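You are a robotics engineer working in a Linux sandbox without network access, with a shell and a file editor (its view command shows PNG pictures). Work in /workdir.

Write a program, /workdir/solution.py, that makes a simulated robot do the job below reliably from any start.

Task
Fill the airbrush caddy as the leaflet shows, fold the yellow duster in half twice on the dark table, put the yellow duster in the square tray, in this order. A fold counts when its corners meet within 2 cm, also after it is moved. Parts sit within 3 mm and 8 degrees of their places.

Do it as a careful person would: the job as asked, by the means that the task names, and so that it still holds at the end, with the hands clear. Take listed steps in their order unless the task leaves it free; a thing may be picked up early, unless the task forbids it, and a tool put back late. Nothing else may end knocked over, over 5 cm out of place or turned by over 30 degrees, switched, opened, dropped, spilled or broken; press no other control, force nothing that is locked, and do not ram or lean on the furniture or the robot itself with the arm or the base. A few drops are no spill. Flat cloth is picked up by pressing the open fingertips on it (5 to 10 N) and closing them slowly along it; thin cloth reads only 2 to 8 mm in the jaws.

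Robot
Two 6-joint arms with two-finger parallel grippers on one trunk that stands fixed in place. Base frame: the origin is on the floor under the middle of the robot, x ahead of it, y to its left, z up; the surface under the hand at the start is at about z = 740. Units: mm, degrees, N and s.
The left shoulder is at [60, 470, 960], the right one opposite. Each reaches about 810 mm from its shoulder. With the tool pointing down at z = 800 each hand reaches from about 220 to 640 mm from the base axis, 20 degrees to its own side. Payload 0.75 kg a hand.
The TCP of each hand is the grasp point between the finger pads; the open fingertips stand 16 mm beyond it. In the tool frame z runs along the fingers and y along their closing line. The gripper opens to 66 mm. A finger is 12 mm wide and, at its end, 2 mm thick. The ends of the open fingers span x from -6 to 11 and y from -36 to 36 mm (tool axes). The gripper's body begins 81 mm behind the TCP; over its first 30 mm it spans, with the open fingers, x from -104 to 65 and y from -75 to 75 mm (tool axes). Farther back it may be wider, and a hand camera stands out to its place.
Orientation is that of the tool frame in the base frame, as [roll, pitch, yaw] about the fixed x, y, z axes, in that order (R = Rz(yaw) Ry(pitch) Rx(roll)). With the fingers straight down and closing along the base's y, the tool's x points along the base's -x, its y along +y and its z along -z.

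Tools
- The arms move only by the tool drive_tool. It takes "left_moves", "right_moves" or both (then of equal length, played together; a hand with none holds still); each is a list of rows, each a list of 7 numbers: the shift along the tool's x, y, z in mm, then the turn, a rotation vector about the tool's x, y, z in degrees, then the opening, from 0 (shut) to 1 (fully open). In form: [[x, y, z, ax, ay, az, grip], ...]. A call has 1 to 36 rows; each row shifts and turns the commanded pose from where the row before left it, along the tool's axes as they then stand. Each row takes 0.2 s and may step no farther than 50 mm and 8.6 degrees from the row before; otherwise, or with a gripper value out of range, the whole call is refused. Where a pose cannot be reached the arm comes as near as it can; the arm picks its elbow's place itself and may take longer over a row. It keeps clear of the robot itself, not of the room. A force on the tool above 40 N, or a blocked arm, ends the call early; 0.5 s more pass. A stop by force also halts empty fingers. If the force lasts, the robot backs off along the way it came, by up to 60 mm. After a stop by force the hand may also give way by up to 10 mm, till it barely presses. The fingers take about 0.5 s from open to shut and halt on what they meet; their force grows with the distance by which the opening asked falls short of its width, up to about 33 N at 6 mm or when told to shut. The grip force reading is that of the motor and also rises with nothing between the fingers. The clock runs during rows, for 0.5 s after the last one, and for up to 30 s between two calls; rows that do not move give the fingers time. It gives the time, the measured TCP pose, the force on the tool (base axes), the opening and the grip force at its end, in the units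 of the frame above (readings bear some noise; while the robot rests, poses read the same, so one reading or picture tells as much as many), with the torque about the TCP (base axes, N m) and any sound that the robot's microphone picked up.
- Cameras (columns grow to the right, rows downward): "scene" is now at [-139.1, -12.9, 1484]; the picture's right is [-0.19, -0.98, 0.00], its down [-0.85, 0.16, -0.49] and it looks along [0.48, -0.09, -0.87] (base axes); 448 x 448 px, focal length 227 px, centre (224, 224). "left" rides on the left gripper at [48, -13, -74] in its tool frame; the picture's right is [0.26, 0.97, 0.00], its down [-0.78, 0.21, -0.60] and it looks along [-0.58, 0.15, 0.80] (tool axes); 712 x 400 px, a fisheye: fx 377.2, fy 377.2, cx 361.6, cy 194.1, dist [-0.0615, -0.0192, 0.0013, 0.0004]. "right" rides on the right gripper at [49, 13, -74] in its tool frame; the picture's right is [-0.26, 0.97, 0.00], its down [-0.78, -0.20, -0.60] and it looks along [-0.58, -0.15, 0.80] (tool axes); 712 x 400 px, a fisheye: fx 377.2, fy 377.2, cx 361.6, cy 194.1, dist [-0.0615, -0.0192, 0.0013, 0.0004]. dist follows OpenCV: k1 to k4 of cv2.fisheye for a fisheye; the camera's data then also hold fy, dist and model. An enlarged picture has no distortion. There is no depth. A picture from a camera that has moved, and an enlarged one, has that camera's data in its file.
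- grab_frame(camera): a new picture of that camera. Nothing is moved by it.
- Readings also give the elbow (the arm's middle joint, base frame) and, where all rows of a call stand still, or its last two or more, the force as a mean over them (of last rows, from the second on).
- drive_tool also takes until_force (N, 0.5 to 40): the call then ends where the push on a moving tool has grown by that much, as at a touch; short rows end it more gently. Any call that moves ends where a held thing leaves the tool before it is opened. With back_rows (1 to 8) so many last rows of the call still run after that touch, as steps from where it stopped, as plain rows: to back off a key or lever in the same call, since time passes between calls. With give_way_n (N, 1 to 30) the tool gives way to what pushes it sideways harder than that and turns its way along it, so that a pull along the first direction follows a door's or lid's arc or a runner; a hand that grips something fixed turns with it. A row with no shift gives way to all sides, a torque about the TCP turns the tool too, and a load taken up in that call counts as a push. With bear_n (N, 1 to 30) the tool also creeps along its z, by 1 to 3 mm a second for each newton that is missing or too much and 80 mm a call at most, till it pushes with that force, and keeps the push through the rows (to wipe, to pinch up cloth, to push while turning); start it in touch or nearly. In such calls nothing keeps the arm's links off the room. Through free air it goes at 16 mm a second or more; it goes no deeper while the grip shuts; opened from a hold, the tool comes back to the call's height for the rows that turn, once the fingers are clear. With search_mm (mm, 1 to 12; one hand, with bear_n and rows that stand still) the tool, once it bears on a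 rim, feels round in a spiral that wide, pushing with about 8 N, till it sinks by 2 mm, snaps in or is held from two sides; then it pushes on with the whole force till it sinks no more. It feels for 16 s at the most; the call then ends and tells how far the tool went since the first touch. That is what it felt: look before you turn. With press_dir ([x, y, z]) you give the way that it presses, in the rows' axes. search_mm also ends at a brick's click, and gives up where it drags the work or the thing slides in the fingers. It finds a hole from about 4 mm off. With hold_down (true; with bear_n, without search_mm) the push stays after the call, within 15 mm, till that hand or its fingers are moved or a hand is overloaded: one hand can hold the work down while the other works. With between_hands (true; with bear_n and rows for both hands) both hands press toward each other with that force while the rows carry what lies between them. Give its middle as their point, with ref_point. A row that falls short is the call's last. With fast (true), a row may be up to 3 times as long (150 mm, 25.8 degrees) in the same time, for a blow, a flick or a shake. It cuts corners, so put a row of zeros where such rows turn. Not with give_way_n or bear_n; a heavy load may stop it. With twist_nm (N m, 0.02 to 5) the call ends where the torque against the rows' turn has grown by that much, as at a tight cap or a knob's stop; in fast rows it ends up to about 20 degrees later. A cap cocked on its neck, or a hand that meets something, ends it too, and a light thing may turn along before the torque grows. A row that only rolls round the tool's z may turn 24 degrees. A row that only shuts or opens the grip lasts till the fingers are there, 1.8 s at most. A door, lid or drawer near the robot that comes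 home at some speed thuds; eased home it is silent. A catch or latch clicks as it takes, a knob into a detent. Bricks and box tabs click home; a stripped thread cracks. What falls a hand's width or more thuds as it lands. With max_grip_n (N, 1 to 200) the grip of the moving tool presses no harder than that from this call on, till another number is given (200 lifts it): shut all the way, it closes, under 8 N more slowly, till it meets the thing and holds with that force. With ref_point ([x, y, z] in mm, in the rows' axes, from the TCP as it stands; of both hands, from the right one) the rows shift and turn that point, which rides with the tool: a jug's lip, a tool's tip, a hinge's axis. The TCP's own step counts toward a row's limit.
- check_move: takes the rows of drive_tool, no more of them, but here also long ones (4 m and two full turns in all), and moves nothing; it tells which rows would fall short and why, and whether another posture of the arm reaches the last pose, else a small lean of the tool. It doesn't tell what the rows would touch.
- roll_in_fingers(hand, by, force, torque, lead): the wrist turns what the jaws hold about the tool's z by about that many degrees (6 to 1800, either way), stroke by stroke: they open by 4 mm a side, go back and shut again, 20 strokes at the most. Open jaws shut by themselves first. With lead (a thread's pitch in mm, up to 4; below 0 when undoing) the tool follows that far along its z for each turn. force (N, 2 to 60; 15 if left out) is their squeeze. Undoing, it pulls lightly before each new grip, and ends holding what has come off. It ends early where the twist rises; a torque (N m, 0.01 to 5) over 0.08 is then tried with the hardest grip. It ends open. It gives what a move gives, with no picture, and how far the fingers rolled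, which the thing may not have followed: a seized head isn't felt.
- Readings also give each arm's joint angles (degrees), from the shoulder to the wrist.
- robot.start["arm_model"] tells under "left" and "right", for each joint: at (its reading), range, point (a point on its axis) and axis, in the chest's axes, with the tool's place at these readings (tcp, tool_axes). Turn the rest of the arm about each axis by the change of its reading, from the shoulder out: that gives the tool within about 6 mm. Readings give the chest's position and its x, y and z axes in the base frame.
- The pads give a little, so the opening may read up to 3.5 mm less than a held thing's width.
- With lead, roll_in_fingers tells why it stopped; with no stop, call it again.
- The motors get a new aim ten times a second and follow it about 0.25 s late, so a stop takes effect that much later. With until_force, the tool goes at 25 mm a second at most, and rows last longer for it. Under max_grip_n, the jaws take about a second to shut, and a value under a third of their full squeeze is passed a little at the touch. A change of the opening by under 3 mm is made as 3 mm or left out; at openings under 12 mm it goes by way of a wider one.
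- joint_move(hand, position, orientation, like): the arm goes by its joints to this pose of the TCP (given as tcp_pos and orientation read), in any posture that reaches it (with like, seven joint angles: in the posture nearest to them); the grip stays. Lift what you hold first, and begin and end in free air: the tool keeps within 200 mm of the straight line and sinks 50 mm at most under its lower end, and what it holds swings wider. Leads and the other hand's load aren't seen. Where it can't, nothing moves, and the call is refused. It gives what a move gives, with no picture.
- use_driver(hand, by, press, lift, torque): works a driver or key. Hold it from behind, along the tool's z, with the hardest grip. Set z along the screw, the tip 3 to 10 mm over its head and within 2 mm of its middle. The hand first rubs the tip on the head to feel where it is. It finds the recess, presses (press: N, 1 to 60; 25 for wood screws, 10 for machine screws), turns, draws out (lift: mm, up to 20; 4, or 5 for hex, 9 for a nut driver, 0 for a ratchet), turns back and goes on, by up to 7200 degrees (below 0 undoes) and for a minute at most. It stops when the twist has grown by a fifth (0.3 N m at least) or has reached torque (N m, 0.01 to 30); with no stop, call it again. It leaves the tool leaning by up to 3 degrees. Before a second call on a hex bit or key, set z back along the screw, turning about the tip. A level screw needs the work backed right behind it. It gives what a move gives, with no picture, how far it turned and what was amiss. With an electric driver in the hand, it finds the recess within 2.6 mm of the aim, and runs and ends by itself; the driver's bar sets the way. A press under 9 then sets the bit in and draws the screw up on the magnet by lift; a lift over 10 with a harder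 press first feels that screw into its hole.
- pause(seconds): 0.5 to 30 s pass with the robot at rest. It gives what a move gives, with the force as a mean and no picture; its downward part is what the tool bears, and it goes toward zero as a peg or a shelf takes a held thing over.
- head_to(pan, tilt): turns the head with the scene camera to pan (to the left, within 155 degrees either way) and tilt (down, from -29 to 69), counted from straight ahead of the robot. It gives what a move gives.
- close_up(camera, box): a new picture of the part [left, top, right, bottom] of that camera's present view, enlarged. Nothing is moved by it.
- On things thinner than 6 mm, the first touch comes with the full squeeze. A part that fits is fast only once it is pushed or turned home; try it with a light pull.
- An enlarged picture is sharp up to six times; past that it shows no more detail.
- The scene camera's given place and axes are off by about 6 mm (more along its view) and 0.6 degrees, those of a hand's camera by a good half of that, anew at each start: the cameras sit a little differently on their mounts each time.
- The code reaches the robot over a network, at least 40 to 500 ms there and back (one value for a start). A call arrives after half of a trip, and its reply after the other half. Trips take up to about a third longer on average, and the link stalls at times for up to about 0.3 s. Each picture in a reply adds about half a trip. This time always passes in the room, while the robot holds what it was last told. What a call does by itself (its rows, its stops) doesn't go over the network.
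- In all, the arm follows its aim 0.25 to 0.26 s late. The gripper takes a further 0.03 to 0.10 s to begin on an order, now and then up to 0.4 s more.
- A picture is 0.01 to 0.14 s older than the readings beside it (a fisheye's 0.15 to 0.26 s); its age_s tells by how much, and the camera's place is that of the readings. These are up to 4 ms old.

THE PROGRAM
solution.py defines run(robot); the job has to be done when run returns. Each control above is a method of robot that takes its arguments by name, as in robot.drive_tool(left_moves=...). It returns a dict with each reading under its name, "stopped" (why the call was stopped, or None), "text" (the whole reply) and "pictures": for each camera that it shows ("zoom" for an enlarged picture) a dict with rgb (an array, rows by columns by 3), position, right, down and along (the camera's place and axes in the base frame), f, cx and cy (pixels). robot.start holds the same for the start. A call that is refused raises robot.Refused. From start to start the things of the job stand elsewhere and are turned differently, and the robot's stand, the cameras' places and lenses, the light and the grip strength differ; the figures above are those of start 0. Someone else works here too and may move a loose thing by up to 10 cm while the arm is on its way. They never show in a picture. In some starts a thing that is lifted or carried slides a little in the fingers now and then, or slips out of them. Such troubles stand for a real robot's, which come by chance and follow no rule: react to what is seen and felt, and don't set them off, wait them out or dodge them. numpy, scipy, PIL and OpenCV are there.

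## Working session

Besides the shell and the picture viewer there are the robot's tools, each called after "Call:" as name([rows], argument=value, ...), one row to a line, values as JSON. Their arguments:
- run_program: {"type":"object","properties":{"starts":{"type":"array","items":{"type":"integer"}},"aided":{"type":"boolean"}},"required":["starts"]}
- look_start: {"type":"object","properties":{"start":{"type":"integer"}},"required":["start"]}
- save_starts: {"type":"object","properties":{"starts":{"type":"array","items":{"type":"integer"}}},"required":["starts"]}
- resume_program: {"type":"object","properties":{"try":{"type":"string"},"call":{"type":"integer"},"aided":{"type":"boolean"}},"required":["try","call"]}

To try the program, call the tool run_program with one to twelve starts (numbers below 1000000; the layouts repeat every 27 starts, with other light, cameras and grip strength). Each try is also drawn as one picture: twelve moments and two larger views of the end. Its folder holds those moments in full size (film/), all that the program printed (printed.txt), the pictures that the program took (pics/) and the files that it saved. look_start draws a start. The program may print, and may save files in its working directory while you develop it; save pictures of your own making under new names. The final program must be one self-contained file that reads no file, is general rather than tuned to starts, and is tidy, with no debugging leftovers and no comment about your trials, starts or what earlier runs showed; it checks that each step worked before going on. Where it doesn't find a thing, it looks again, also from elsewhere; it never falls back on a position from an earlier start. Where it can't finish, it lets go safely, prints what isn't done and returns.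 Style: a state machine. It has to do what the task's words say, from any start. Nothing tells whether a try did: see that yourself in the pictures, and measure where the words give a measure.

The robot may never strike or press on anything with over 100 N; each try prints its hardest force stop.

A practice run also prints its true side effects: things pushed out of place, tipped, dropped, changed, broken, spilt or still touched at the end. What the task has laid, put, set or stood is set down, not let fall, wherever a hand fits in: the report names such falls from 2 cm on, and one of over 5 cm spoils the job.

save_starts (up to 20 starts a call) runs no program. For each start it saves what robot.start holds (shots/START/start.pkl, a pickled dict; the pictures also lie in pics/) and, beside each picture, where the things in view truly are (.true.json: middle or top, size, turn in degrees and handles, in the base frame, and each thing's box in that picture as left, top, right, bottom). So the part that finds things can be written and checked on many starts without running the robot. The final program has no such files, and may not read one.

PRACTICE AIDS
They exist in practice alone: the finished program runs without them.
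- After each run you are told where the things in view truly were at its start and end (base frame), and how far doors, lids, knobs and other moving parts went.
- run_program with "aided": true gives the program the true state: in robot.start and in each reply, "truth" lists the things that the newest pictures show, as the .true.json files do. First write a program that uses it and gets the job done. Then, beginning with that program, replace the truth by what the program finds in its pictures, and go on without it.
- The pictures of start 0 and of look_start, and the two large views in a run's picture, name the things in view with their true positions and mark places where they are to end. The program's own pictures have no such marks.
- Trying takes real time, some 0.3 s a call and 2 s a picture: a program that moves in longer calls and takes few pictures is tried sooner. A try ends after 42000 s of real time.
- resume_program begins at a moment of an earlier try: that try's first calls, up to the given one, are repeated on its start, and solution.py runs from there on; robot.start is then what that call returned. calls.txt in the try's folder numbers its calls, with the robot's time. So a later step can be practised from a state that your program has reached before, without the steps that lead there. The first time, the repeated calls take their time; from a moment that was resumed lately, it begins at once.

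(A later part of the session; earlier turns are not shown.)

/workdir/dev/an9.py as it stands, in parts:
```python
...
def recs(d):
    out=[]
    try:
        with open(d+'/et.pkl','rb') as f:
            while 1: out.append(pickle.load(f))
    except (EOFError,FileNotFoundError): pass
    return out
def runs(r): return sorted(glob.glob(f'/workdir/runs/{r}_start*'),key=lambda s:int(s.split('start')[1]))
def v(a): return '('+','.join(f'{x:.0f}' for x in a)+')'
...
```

View /workdir/dev/a.png

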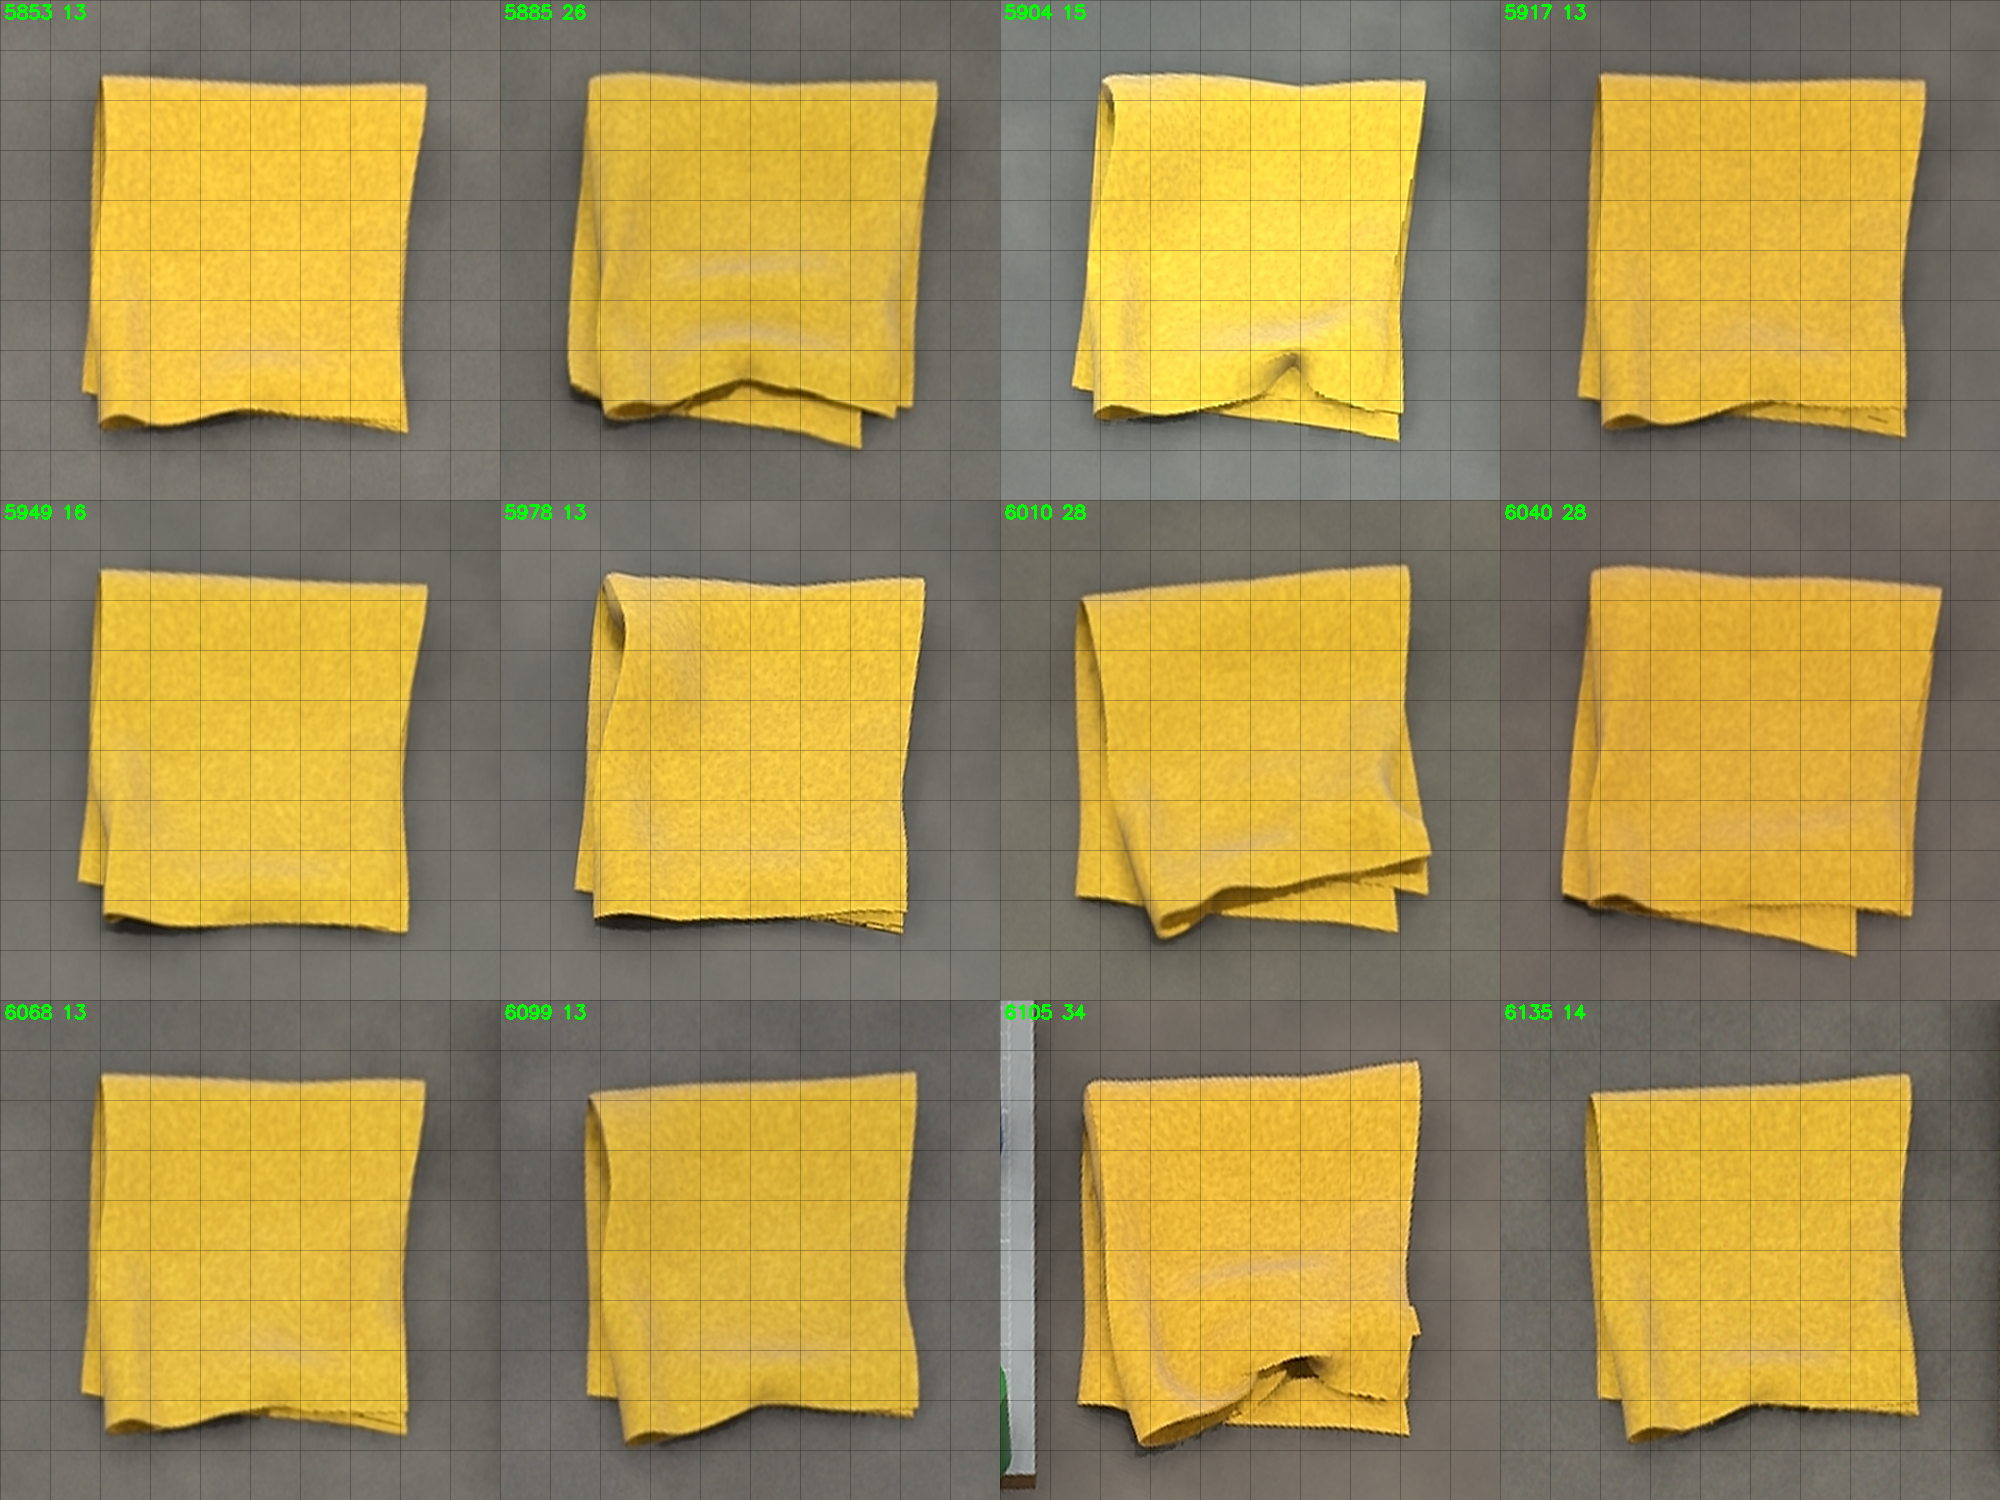

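```bash
cd /workdir/dev; cat nt.sh; for s in 5904 6040; do echo == $s; grep -n -A14 'STATE stow' ../runs/040_start$s/notes.txt | head -18 | cut -c1-260; done; echo == 6010; grep -A30 'STATE fold_again' ../runs/040_start6010/notes.txt | cut -c1-220 | head -48
```

```text
#!/bin/bash
# nt.sh RUN_start from to
awk -v a=$2 -v b=$3 '{n=substr($1,2)+0; if ($1 ~ /^\[[0-9]+$/) cur=n; if (cur>=a && cur<=b) print}' /workdir/runs/$1/notes.txt | cut -c1-${4:-260}
== 5904
150:[170 380s] STATE stow
151-[172 388s] edge right [-6.76  0.2   0.  ]
152-[173 390s] through [8.   5.38] [-0.77 -1.91 -2.87 34.  ]
153-[174 391s] TRUTH 3 before [[351, -99, 741], [360, -100, 744], [360, -87, 745], [364, -97, 741]] 0.26 773.0 pairs 13.15 13.04 all 15.52
154-[174 391s] tilts 5.38 8.62 [ 44.  67.  36.   5.  76. -49.  43.  76.  19.  11.  90. -48.]
155-[175 393s] press [-1.43 -2.66  0.14 -9.   -9.9  21.9 ]
156-[175 393s] TROUBLE stow a pose is out of reach
157-[175 393s] STATE free_duster
158-[177 398s] STATE see_duster
159-[185 404s] tray match 1.0 [ 418. -248.  740.]
160-[185 404s]   search tray [-0.2   4.9   0.32 -0.13 -0.03  0.27] 0.94 128
161-[185 404s] cloth quarter [ 346.61  -96.32  488.36 -103.34  485.38   20.33  351.63   22.33] [141.3  131.53] 17068.5 True tray [ 417.79 -243.07  751.32]
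162-[185 404s] TRUTH quarter [[350, -99, 741], [359, -100, 744], [359, -87, 745], [363, -97, 741]] 0.26 773.0 pairs 13.15 13.04 all 15.52
163-[185 404s] WALL quarter 14:09:48
164:[186 404s] STATE stow
165-[188 411s] edge right [-7.16  0.23  0.  ]
166-[189 413s] through [8.   5.38] [-1.42 -1.77 -2.98 34.  ]
167-[191 416s] TRUTH 3 before [[350, -99, 741], [359, -100, 744], [359, -87, 745], [363, -97, 741]] 0.26 773.0 pairs 13.15 13.04 all 15.52
== 6040
142:[164 417s] STATE stow
143-[166 427s] edge right [-10.81   0.25   0.  ]
144-[167 430s] through [4.   2.08] [-0.7   0.19 -2.04 44.  ]
145-[169 432s] TRUTH 3 before [[396, -152, 741], [421, -166, 743], [414, -169, 743], [414, -173, 742]] 0.28 761.0 pairs 27.68 7.62 all 28.72
146-[169 432s] tilts 2.08 11.92 [ 37.  64.  42.   4.  74. -53.  36.  76.  18.  11.  95. -53.]
147-[170 434s] press [ 0.56  0.26  0.31 -2.3  -2.2  15.  ]
148-[170 434s] TROUBLE stow a pose is out of reach
149-[170 434s] STATE free_duster
150-[172 439s] STATE see_duster
151-[180 446s] tray match 1.0 [ 522. -392.  740.]
152-[180 446s]   search tray [-0.17  2.47  0.11 -0.04 -0.02 -0.05] 0.94 116
153-[180 446s] cloth quarter [ 409.65 -166.36  538.34 -174.37  540.36  -37.66  413.69  -28.61] [146.8  140.49] 18785.0 True tray [ 521.82 -389.53  751.11]
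154-[180 446s] TRUTH quarter [[391, -152, 741], [415, -167, 743], [408, -170, 743], [407, -173, 742]] 0.3 761.0 pairs 26.42 7.62 all 28.37
155-[180 446s] WALL quarter 14:13:24
156:[181 446s] STATE stow
157-[183 456s] edge right [-10.42   0.7    0.  ]
158-[184 458s] through [4.   2.08] [ 1.62  1.47  1.44 44.  ]
159-[186 461s] TRUTH 3 before [[391, -152, 741], [415, -167, 743], [408, -170, 743], [407, -173, 742]] 0.3 761.0 pairs 26.42 7.62 all 28.37
== 6010
[193 509s] STATE fold_again
[195 518s] edge right [-2.4   2.87  0.  ]
[196 520s] through [-4.    1.91] [ 0.34 -0.81  0.25 47.7 ]
[197 521s] TRUTH 2 before [[574, -174, 741], [315, -155, 741], [324, -153, 743], [574, -162, 743]] 0.52 755.0 pairs 12.17 9.43 all 259.7
[197 521s] tilts 1.91 12.09 [ 52.  37.  96.   2.  44. 145.  55.  36. 100. -16.  36. 161.]
[198 523s] press [-0.93 -1.5  -1.63 -1.   -3.3  15.9 ]
[199 527s] closed [-1.52  0.22 -0.85  0.    1.6   9.8   8.1  12.5 ]
[200 529s] through [-4.    1.91] [ 0.11 -2.26 -4.28  7.9 ]
[201 533s] through [-4.  0.] [-0.88 -0.41 -2.28  7.7 ]
[202 533s] under 3.92
[202 533s] TRUTH 2 taken [[573, -174, 741], [316, -155, 741], [358, -144, 806], [572, -162, 743]] 0.48 816.0 pairs 12.21 78.17 all 257.7
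[203 536s] through [-4.  0.] [0.46 0.56 0.6  7.7 ]
[205 540s] through [-4.  0.] [-1.75 -0.42 -3.76 43.6 ]
[207 541s] edge right [ 0.32 13.89  0.  ]
[208 543s] through [-4.    1.91] [ 0.51  0.04 -0.69 47.6 ]
[208 543s] TRUTH 2 before [[572, -174, 741], [313, -157, 741], [316, -146, 743], [568, -163, 744]] 0.52 760.0 pairs 12.08 11.58 all 259.56
[208 543s] tilts 1.91 12.09 [ 53.  39.  93.   2.  46. 146.  55.  38.  96. -15.  38. 161.]
[209 545s] press [-0.98 -1.09 -1.53  2.2   1.3  15.3 ]
[210 549s] closed [ 0.4  -0.36 -1.03  2.7   4.1   4.9   3.   13.  ]
[211 551s] through [-4.    1.91] [-1.37 -2.93 -2.46  2.9 ]
[212 555s] through [-4.  0.] [ 0.12 -0.97 -1.18  2.9 ]
[213 555s] under 85.2
[213 555s] TRUTH 2 taken [[574, -178, 741], [345, -137, 798], [359, -143, 819], [570, -167, 744]] 0.42 823.0 pairs 12.08 25.94 all 239.52
[214 562s] through [-4.  0.] [-0.86 -1.29  0.22  2.9 ]
[215 562s] TRUTH 2 risen [[259, -146, 780], [220, -138, 1006], [244, -146, 1035], [268, -132, 792]] 0.09 1041.0 pairs 20.52 38.48 all 255.44
[217 574s] through [-4.  8.] [ 0.1  0.6 -1.3  2.9]
[218 574s] TRUTH 2 towed [[353, -143, 741], [485, -133, 830], [506, -143, 859], [367, -141, 741]] 0.34 863.0 pairs 14.14 37.18 all 193.22
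[219 577s] through [-4.  0.] [-3.12  0.19 -4.74  2.9 ]
[220 577s] TRUTH 2 half down [[353, -143, 741], [434, -136, 844], [453, -143, 872], [367, -141, 741]] 0.26 877.0 pairs 14.14 34.55 all 164.81
[221 577s] hem [ 349.63 -135.68  743.  ] [367.29  -6.87 743.  ] -7.81
[222 580s] through [-4.  0.] [ 1.47 -0.08 -0.79  2.9 ]
```

```bash
cd /workdir/dev; cat > an21.py <<'EOF'
from an9 import *
# fold 1: where the fingertips were when laid, against the true bottom corners, and the result
for pat in sys.argv[1].split(','):
  for d in runs(pat):
    R=recs(d); o=''
    for r in R:
        c=r['c']; t=r['tag']
        if c is None: continue
        if t=='1 before': e=r['extra']['edges']; o+=f" e{v((e[0]-c[2])[:2])}{v((e[1]-c[3])[:2])} lean{r['extra']['set']['lean']:.0f}"
        if t=='1 laid':
            x=r['extra']; o+=f" | seen{v((x['corners'][0]-c[1])[:2])}{v((x['corners'][1]-c[0])[:2])} tip{v(r['tips'][0]-c[1])}{v(r['tips'][1]-c[0])} held{v(c[2]-r['tips'][0])}{v(c[3]-r['tips'][1])} j{r['jaws']}"
        if t=='half': o+=f" | n{v((c[2]-c[1])[:2])} f{v((c[3]-c[0])[:2])}"; break
    print(d[-4:],int(d[-4:])%27,o)
EOF
python an21.py 038,039,040
```

```text
5205 21  e(3,-44)(1,47) lean16 | seen(1,11)(1,7) tip(51,47,22)(-41,39,22) held(-40,-25,0)(39,-15,4) j[2.2, 2.9] | n(10,0) f(0,9)
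5237 26  e(2,-46)(1,44) lean20 | seen(0,-5)(0,2) tip(46,32,23)(-42,33,22) held(-34,-14,4)(33,-22,8) j[2.5, 2.5] | n(10,-3) f(-1,4)
5256 18  e(3,-45)(2,46) lean16 | seen(2,5)(2,4) tip(49,40,23)(-41,32,19) held(-36,-18,-1)(35,-20,7) j[2.0, 2.4] | n(9,-1) f(-4,7)
5291 26  e(2,-44)(0,46) lean20 | seen(-1,-10)(-1,4) tip(45,31,24)(-43,34,23) held(-34,-19,-2)(35,-15,17) j[1.9, 1.9] | n(4,0) f(-7,2)
5310 18  e(1,-44)(2,46) lean16 | seen(-0,4)(1,3) tip(48,43,24)(-40,37,23) held(-35,-16,-1)(35,-21,4) j[2.5, 2.5] | n(6,8) f(-7,6)
5340 21  e(2,-45)(1,46) lean12 | seen(-2,0)(-2,3) tip(45,42,19)(-41,38,23) held(-33,-16,7)(34,-19,10) j[2.2, 2.2] | n(7,2) f(-3,8)
5364 18  e(1,-45)(2,44) lean16 | seen(0,2)(-0,3) tip(48,38,22)(-39,37,22) held(-35,-13,-2)(37,-16,7) j[2.3, 2.7] | n(9,5) f(-3,12)
5394 21  e(1,-45)(1,45) lean16 | seen(-1,-7)(-1,3) tip(45,30,24)(-42,32,21) held(-36,-18,1)(36,-14,7) j[2.1, 2.2] | n(3,-4) f(-5,-3)
5426 26  e(1,-47)(-0,44) lean20 | seen(-2,-1)(-3,5) tip(45,33,23)(-41,38,25) held(-33,-12,1)(35,-20,11) j[2.2, 2.7] | n(9,2) f(0,13)
5448 21  e(1,-44)(1,47) lean16 | seen(1,6)(-2,6) tip(50,44,23)(-41,41,21) held(-34,-20,1)(37,-21,9) j[2.0, 2.2] | n(6,4) f(-7,10)
5480 26  e(1,-45)(1,48) lean20 | seen(-1,-7)(-2,6) tip(48,33,23)(-43,39,22) held(-35,-19,-0)(36,-20,13) j[2.0, 2.0] | n(7,-2) f(-2,8)
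5499 18  e(4,-43)(2,47) lean16 | seen(-1,6)(0,3) tip(47,47,23)(-40,36,23) held(-34,-20,0)(37,-15,6) j[2.0, 2.4] | n(7,6) f(-6,8)
5529 21  e(1,-41)(0,46) lean16 | seen(-1,5)(-2,10) tip(47,47,22)(-39,44,23) held(-33,-21,3)(38,-14,10) j[2.1, 2.2] | n(10,6) f(-3,13)
5561 26  e(3,-46)(1,47) lean20 | seen(0,-8)(1,4) tip(48,34,22)(-41,37,23) held(-37,-18,0)(34,-13,16) j[1.9, 1.9] | n(4,1) f(-7,5)
5562 0  e(1,-44)(0,45) lean16 | seen(-0,3)(-1,5) tip(47,44,24)(-39,39,25) held(-30,-19,-1)(37,-12,9) j[2.6, 2.2] | n(11,5) f(-2,14)
5596 7  e(4,-43)(1,46) lean20 | seen(-0,7)(-0,3) tip(49,49,22)(-41,36,22) held(-35,-21,2)(37,-17,6) j[2.2, 2.5] | n(6,4) f(-6,7)
5635 19  e(2,-44)(0,44) lean20 | seen(-1,-7)(-1,-1) tip(45,34,23)(-43,30,18) held(-37,-17,2)(34,-18,11) j[1.8, 2.2] | n(9,-2) f(-4,4)
5655 12  e(3,-45)(-0,47) lean16 | seen(1,6)(-1,2) tip(49,51,20)(-42,36,23) held(-35,-20,8)(38,-19,7) j[2.0, 2.0] | n(12,2) f(2,11)
5695 25  e(2,-46)(1,49) lean20 | seen(-1,8)(-2,7) tip(50,47,24)(-41,42,24) held(-36,-20,-0)(37,-16,7) j[2.0, 2.7] | n(7,3) f(-2,14)
5702 5  e(2,-44)(2,46) lean20 | seen(-1,2)(-2,4) tip(47,43,23)(-41,37,22) held(-33,-17,-1)(35,-9,17) j[2.0, 2.0] | n(7,8) f(-8,11)
5742 18  e(1,-46)(2,45) lean16 | seen(0,2)(1,5) tip(49,44,23)(-39,39,22) held(-34,-16,-1)(35,-17,10) j[1.9, 1.9] | n(9,7) f(-2,16)
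5772 21  e(3,-43)(1,45) lean12 | seen(-2,0)(-3,3) tip(46,41,24)(-39,37,22) held(-34,-13,3)(35,-15,11) j[2.4, 2.2] | n(13,0) f(1,15)
5804 26  e(3,-44)(0,47) lean20 | seen(-1,-2)(-0,5) tip(48,42,25)(-41,38,24) held(-35,-19,3)(34,-19,15) j[1.9, 1.9] | n(9,0) f(-1,10)
5823 18  e(1,-46)(1,46) lean16 | seen(0,3)(-1,4) tip(47,45,23)(-42,38,23) held(-36,-14,1)(37,-14,8) j[2.0, 2.4] | n(6,8) f(-4,11)
5853 21  e(2,-44)(1,46) lean16 | seen(0,8)(0,6) tip(50,51,23)(-40,41,23) held(-34,-23,3)(37,-17,9) j[1.9, 2.2] | n(5,3) f(-8,8)
5885 26  e(2,-45)(0,46) lean20 | seen(0,-8)(-0,4) tip(47,36,22)(-43,36,24) held(-35,-18,3)(35,-17,15) j[2.2, 2.2] | n(6,-2) f(-6,2)
5904 18  e(2,-46)(3,45) lean16 | seen(1,3)(-1,7) tip(48,45,23)(-42,39,23) held(-36,-15,-2)(33,-23,5) j[2.3, 2.3] | n(10,8) f(-2,13)
5917 4  e(2,-43)(-0,50) lean20 | seen(-2,7)(-4,5) tip(48,49,23)(-43,40,21) held(-35,-20,3)(39,-16,12) j[1.9, 2.1] | n(8,5) f(-1,15)
5949 9  e(2,-44)(-1,49) lean20 | seen(-0,6)(-4,5) tip(48,47,23)(-45,38,20) held(-32,-20,-2)(38,-20,9) j[2.7, 2.2] | n(5,9) f(-9,8)
5978 11  e(1,-43)(-0,47) lean20 | seen(-4,2)(-3,4) tip(46,41,24)(-41,39,25) held(-32,-18,2)(36,-17,11) j[2.0, 2.3] | n(8,5) f(-4,13)
6010 16  e(1,-45)(0,47) lean20 | seen(-0,0)(-3,5) tip(47,40,24)(-42,40,23) held(-31,-16,3)(37,-21,8) j[2.6, 2.1] | n(9,2) f(0,12)
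6040 19  e(0,-44)(-1,46) lean20 | seen(-2,-12)(-6,15) tip(41,35,22)(-48,45,21) held(-34,-20,-1)(35,-16,15) j[2.2, 2.4] | n(2,-2) f(-11,-7)
6068 20  e(3,-45)(2,45) lean20 | seen(0,8)(0,4) tip(49,50,24)(-40,38,22) held(-41,-17,2)(36,-11,6) j[2.0, 2.0] | n(4,7) f(-7,8)
6099 24  e(4,-44)(1,46) lean20 | seen(-1,5)(-0,4) tip(48,46,24)(-40,37,23) held(-35,-15,2)(35,-10,10) j[2.1, 2.1] | n(8,6) f(-3,16)
6105 3  e(1,-48)(2,44) lean16 | seen(-1,-3)(-4,-1) tip(48,37,22)(-43,34,23) held(-33,-13,4)(38,-11,12) j[1.9, 1.9] | n(7,5) f(-7,9)
6135 6  e(3,-44)(1,50) lean16 | seen(-0,7)(-1,5) tip(49,47,23)(-42,38,22) held(-39,-20,2)(37,-20,6) j[2.0, 2.6] | n(4,7) f(-7,8)
```

```bash
cd /workdir/dev; ls ../runs/040_start6040/ov | grep c_ | head -20; python ov.py 330 040_start6040:1_corner,1_laid,c_half 040_start5885:1_corner,1_laid,c_half 040_start5917:1_corner,1_laid,c_half; grep -B2 -A28 'STATE fold_once' ../runs/040_start6040/notes.txt | cut -c1-200 | tail -5;  sed -n '/^def calibrate(/,/^class Planner/p' ../src/50_plan.py | head -90
```

```text
074_025_c_flat.jpg
081_028_c_1_edge.jpg
082_029_c_1_edge.jpg
092_030_c_1_turned.jpg
094_031_c_1_half_down.jpg
095_032_c_1_corner.jpg
095_033_c_1_corner.jpg
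097_034_c_1_corner.jpg
098_035_c_1_corner.jpg
106_036_c_1_laid.jpg
107_037_c_1_laid.jpg
120_039_c_half.jpg
122_040_c_2_edge.jpg
128_041_c_2_under.jpg
130_042_c_2_risen.jpg
133_043_c_2_towed.jpg
135_044_c_2_half_down.jpg
136_045_c_2_hem.jpg
138_046_c_2_corner.jpg
145_047_c_2_laid.jpg
[107 294s] TRUTH 1 laid [[641, -155, 741], [381, -146, 741], [388, -131, 762], [628, -126, 777]] 0.51 783.0 pairs 48.02 26.74 all 260.16
[109 298s] through [ 28. -24.  20.   4.] [-1.86  1.57 -5.09 43.7 ] [ 2.4   0.69  2.76 43.9 ]
[110 302s] through [28. -4. 12.  0.] [-2.35 -2.6   1.51 43.7 ] [ 3.6  -5.22  2.32 43.9 ]
[110 302s] STATE see_duster
[119 314s] tray match 1.0 [ 522. -392.  740.]
```

View /workdir/dev/a.png

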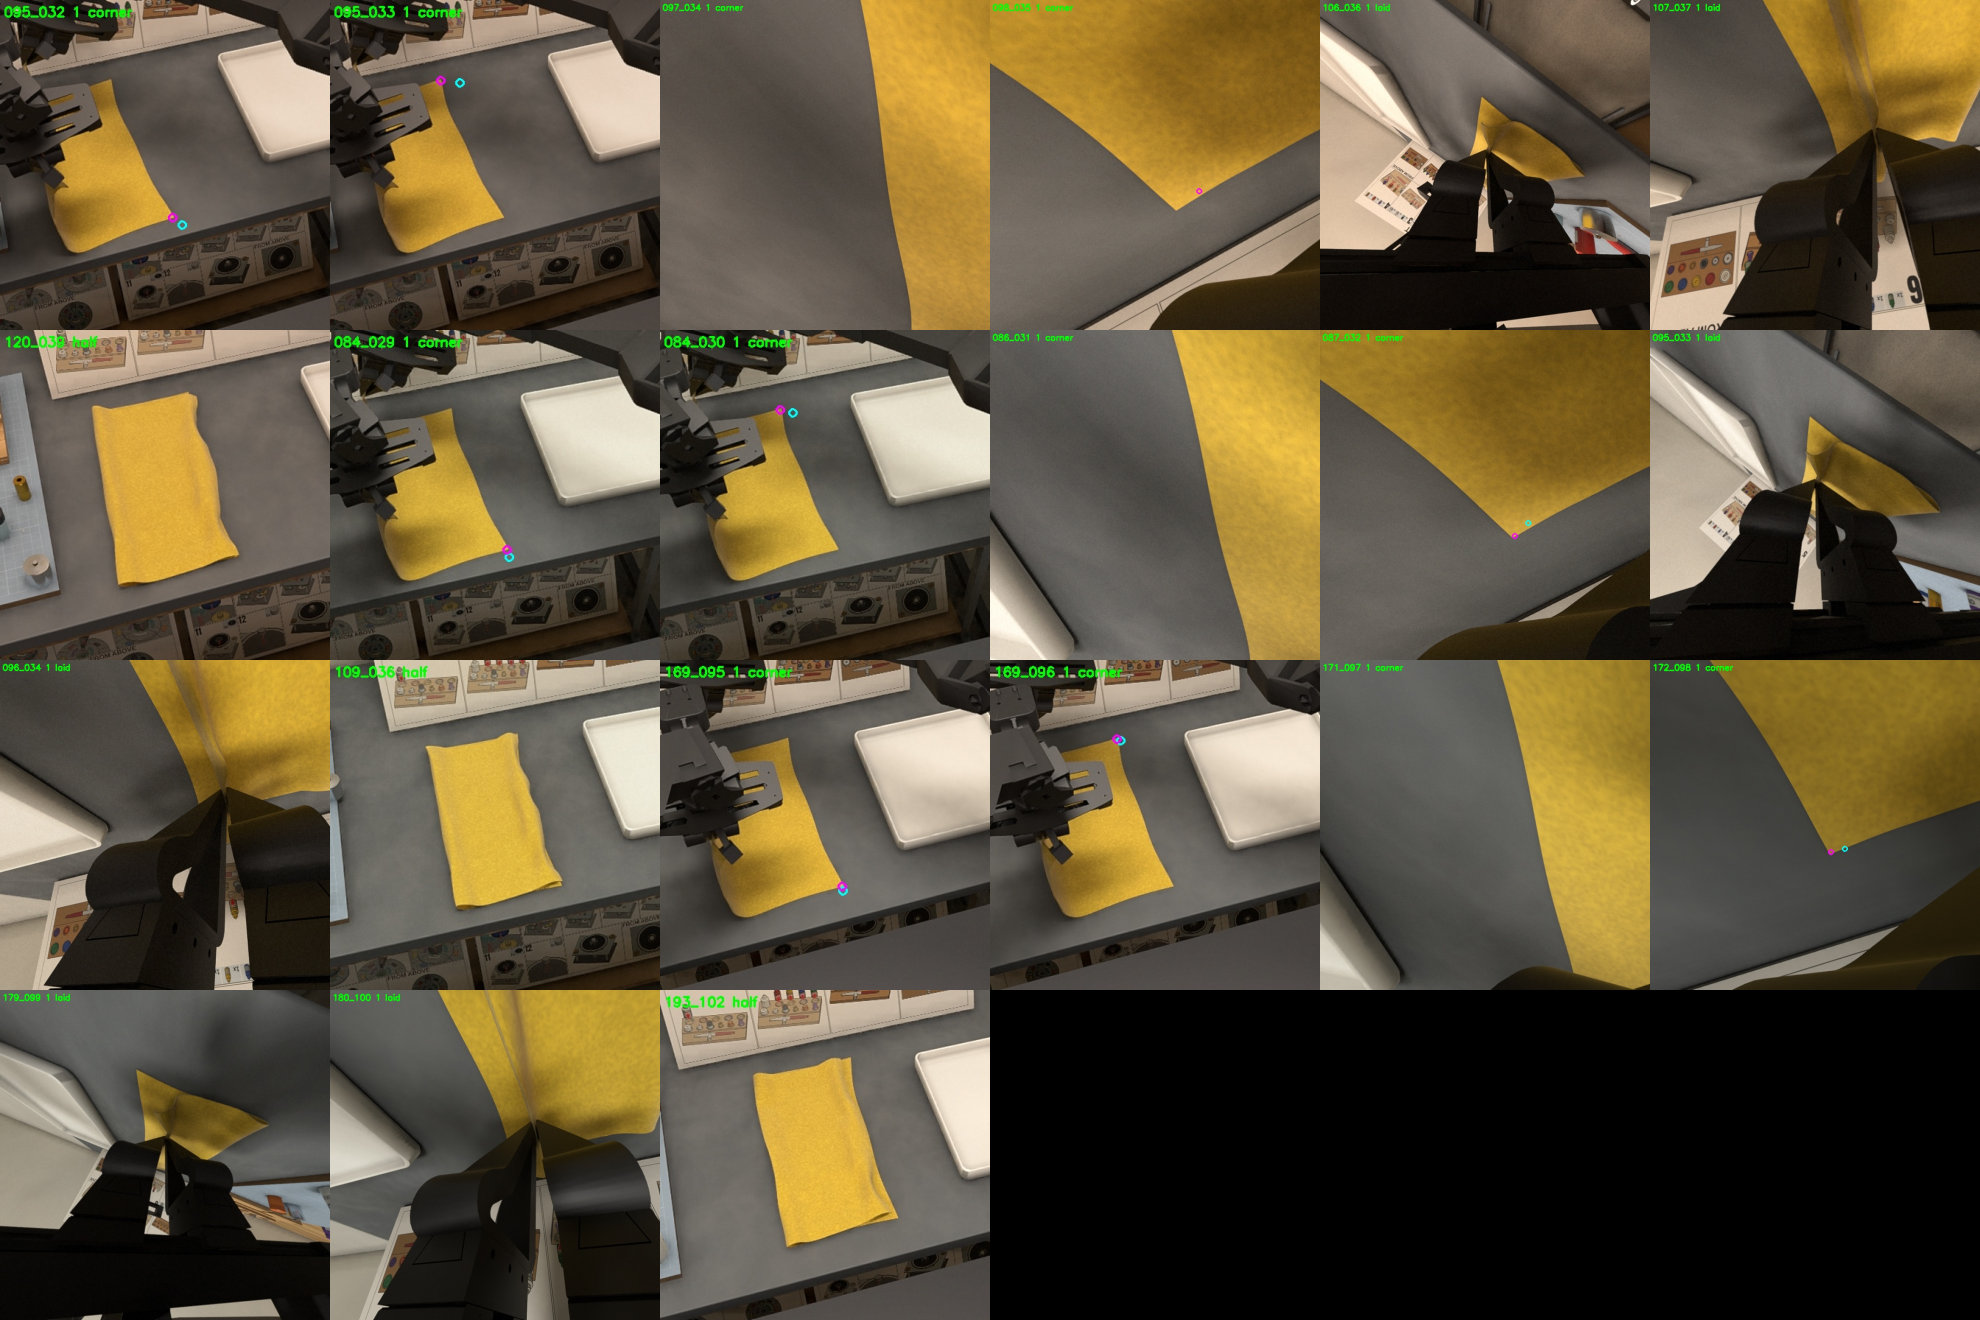

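```bash
cd /workdir/dev; for d in ../runs/039_start* ../runs/040_start*; do s=${d: -4}; echo -n "$s $((s%27)) "; grep -E '\] corner' $d/notes.txt | head -4 | sed -E 's/.*corner (left|right) \[[^]]*\] /\1/' | tr -d '\n' | tr -s ' '; grep -B1 -E '\] corner left' $d/notes.txt | grep through | tail -1 | cut -d']' -f2 ; done; grep -n -A32 '^def calibrate' ../src/*.py | cut -d- -f3- | cut -c1-170 | head -90
```

```text
5529 21 left[5.04 7.04 0. ]right[ 3.96 11.04 0. ]left[ 0. 10. 0.]right[ 1.37 -2.37 0. ] through [16.  0. 12.  8.
5561 26 left[9.04 1.04 0. ]right[ 8.96 12.04 0. ]left[0. 0. 0.]right[ 4.37 -9.37 0. ] through [24. -4. 20. 20.
5562 0 left[0.04 3.29 0. ]right[-0.04 6.04 0. ]left[0. 6. 0.]right[ 1.37 -3.37 0. ] through [16.  0.  8.  8.
5596 7 left[-1.96 7.04 0. ]right[0.96 8.04 0. ]left[0. 8. 0.]right[ 1.37 -1.37 0. ] through [20.  0. 12.  8.
5635 19 left[7.49 4.49 0. ]right[ 7.96 16.04 0. ]left[0. 0. 0.]right[ 1.37 -11.37 0. ] through [24. -4. 24. 16.
5655 12 left[-2.96 7.04 0. ]right[-3.63 3.63 0. ]left[0. 4. 0.]right[0.37 2.63 0. ] through [16.  0.  8.  8.
5695 25 left[-0.37 9.63 0. ]right[ 0.37 10.63 0. ]left[ 0. 10. 0.]right[ 0.37 -0.37 0. ] through [20.  0. 12. 12.
5702 5 left[9.04 4.04 0. ]right[ 7.96 13.04 0. ]left[0. 8. 0.]right[ 1.37 -7.37 0. ] through [20. -4. 24. 20.
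5742 18 left[4.04 2.04 0. ]right[3.37 7.63 0. ]left[0. 8. 0.]right[ 2.37 -6.37 0. ] through [16.  0. 16. 16.
5772 21 left[ 3.04 11.04 0. ]right[1.96 9.04 0. ]left[0. 3. 0.]right[ 0.37 -7.37 0. ] through [12.  0. 12. 12.
5804 26 left[3.04 6.04 0. ]right[ 2.71 12.04 0. ]left[0. 0. 0.]right[ 2.37 -3.37 0. ] through [20. -4. 20. 20.
5823 18 left[5.04 3.04 0. ]right[ 5.37 10.63 0. ]left[0. 9. 0.]right[ 1.37 -6.37 0. ] through [16.  0. 16. 16.
5853 21 left[2.04 5.29 0. ]right[ 1.96 10.04 0. ]left[ 0. 11. 0.]right[ 2.37 -1.37 0. ] through [16.  0.  8.  8.
5885 26 left[11.49 -0.51 0. ]right[10.96 16.04 0. ]left[0. 0. 0.]right[ 3.37 -9.37 0. ] through [24. -4. 24. 16.
5904 18 left[ 1.04 10.04 0. ]right[0.51 6.49 0. ]left[0. 4. 0.]right[ 1.37 -0.37 0. ] through [16.  0. 16. 16.
5917 4 left[ 6.04 -0.96 0. ]right[5.37 3.63 0. ]left[ 0. 12. 0.]right[-0.63 -5.37 0. ] through [20.  0.  8.  8.
5949 9 left[2.04 6.04 0. ]right[3.37 7.63 0. ]left[0. 7. 0.]right[-1.63 -1.37 0. ] through [20.  0. 12. 12.
5978 11 left[ 5.29 11.04 0. ]right[ 4.96 14.04 0. ]left[0. 9. 0.]right[ 2.71 -11.21 0. ] through [20.  0. 20. 20.
6010 16 left[0.04 7.04 0. ]right[0.96 3.04 0. ]left[0. 5. 0.]right[-1.63 -5.37 0. ] through [20.  0. 12.  8.
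6040 19 left[14.49 7.49 0. ]right[12.96 26.04 0. ]left[0. 0. 0.]right[0. 0. 0.] through [24. -4. 24. 20.
6068 20 left[4.49 3.49 0. ]right[ 3.51 13.49 0. ]left[ 0. 11. 0.]right[ 3.37 -3.37 0. ] through [20.  0. 12. 12.
6099 24 left[2.49 6.69 0. ]right[ 1.96 11.04 0. ]left[0. 8. 0.]right[ 2.37 -6.37 0. ] through [20.  0. 12.  8.
6105 3 left[ 1.49 13.49 0. ]right[1.96 8.04 0. ]left[0. 1. 0.]right[ -0.63 -10.37 0. ] through [16.  0. 12. 12.
6135 6 left[-0.51 3.49 0. ]right[-0.04 5.04 0. ]left[0. 7. 0.]right[ 1.37 -0.37 0. ] through [16.  0.  8.  8.
../src/60_parts.py:43:def calibrate(world, arm):
    """Learn how the hand truly lies from views of the caddy and of the fingertips."""
    target = carry(world.caddy.T, (10, 0, Caddy.TOP))
    frame = carry(world.caddy.T, list(itertools.product((-150, 110), (-150, 150), (15,))))
    views, fingertips = 0, False
    for turned, lean in ((0, 10), (50, 10), (-155, -25), (-40, 20), (20, 0), (0, 25)):
        hover(world, arm, target, 250, turned, lean)
        fingertips = fingertips or arm.find_fingertips()
        view = arm.look(frame)
        if arm.observe(view, world.caddy, world.others()) is not None:
            views, reference = views + 1, board_tones(view, world)
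            arm.tones = arm.tones if reference is None else reference
        note('calibrate', arm.name, views, fingertips, arm.tones, arm.calibration.state[:6])  # dev
        if views >= 3 and fingertips:
            break
    if not views:
        raise Trouble(f'the {arm.name} hand does not see the caddy')
    arm.calibrated = True


../src/60_parts.py:63:def calibrate_over_duster(world, arm):
    """Extend what is known of the arm to its postures over the duster."""
    for turned, lean in ((0, 0), (-50 * arm.side, 15)):
        hover(world, arm, world.duster.middle, 260, turned, lean)
        arm.observe(arm.look(world.duster.corners), world.duster.landmark(), world.others())
    arm.knows_duster = True


def weighed(world, view, guess, shift, tilt):
    """A guess at a part's pose, fitted to a close view, with its merit."""
    others, guess = world.others(guess.name), lowered(world, guess, view.eye)
    found = search(guess, view, spread([shift, shift, 1.5], tilt), others)
    seen = lowered(world, guess.at(found.T), view.eye)
    seen.doubt = spread([2.5, 2.5, 1.5], 2.5)
    seen.merit = merit_of(view, guess.at(found.T), others) - oddness(world, seen)
    if seen.shape is not AIRBRUSH and seen.T[2, 2] < 0.5:
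        seen.merit += 0.4 * right_way_up(view, guess.at(found.T), others)
    return seen


def readings_of(world, view, part, earlier):
    """The poses that a close view allows for a part, the best first."""
    if part.shape is AIRBRUSH:
        finder = Finder(view, world)
        finder.find([part.name])
        fresh = [thing for _, thing in sorted(finder.found, key=lambda match: -match[0])[:5]]
    else:
        fresh = [part.at(pose(rotation, part.middle - rotation @ part.shape.middle)) for rotation, _ in attitudes(part.shape)[::2]]
    seen = sorted((weighed(world, view, guess, 4, 8) for guess in fresh + earlier), key=lambda thing: -thing.merit)
    over = [thing.at(thing.T @ pose(turn(X * 180))) if part.shape is AIRBRUSH else end_for_end(thing) for thing in seen[:2]]
    seen += [weighed(world, view, thing, 1.5, 3) for thing in over if part.shape is AIRBRUSH or thing.T[2, 2] > -0.5]
    return sorted((thing for thing in seen if norm(thing.middle - part.middle) < 40), key=lambda thing: -thing.merit)
```

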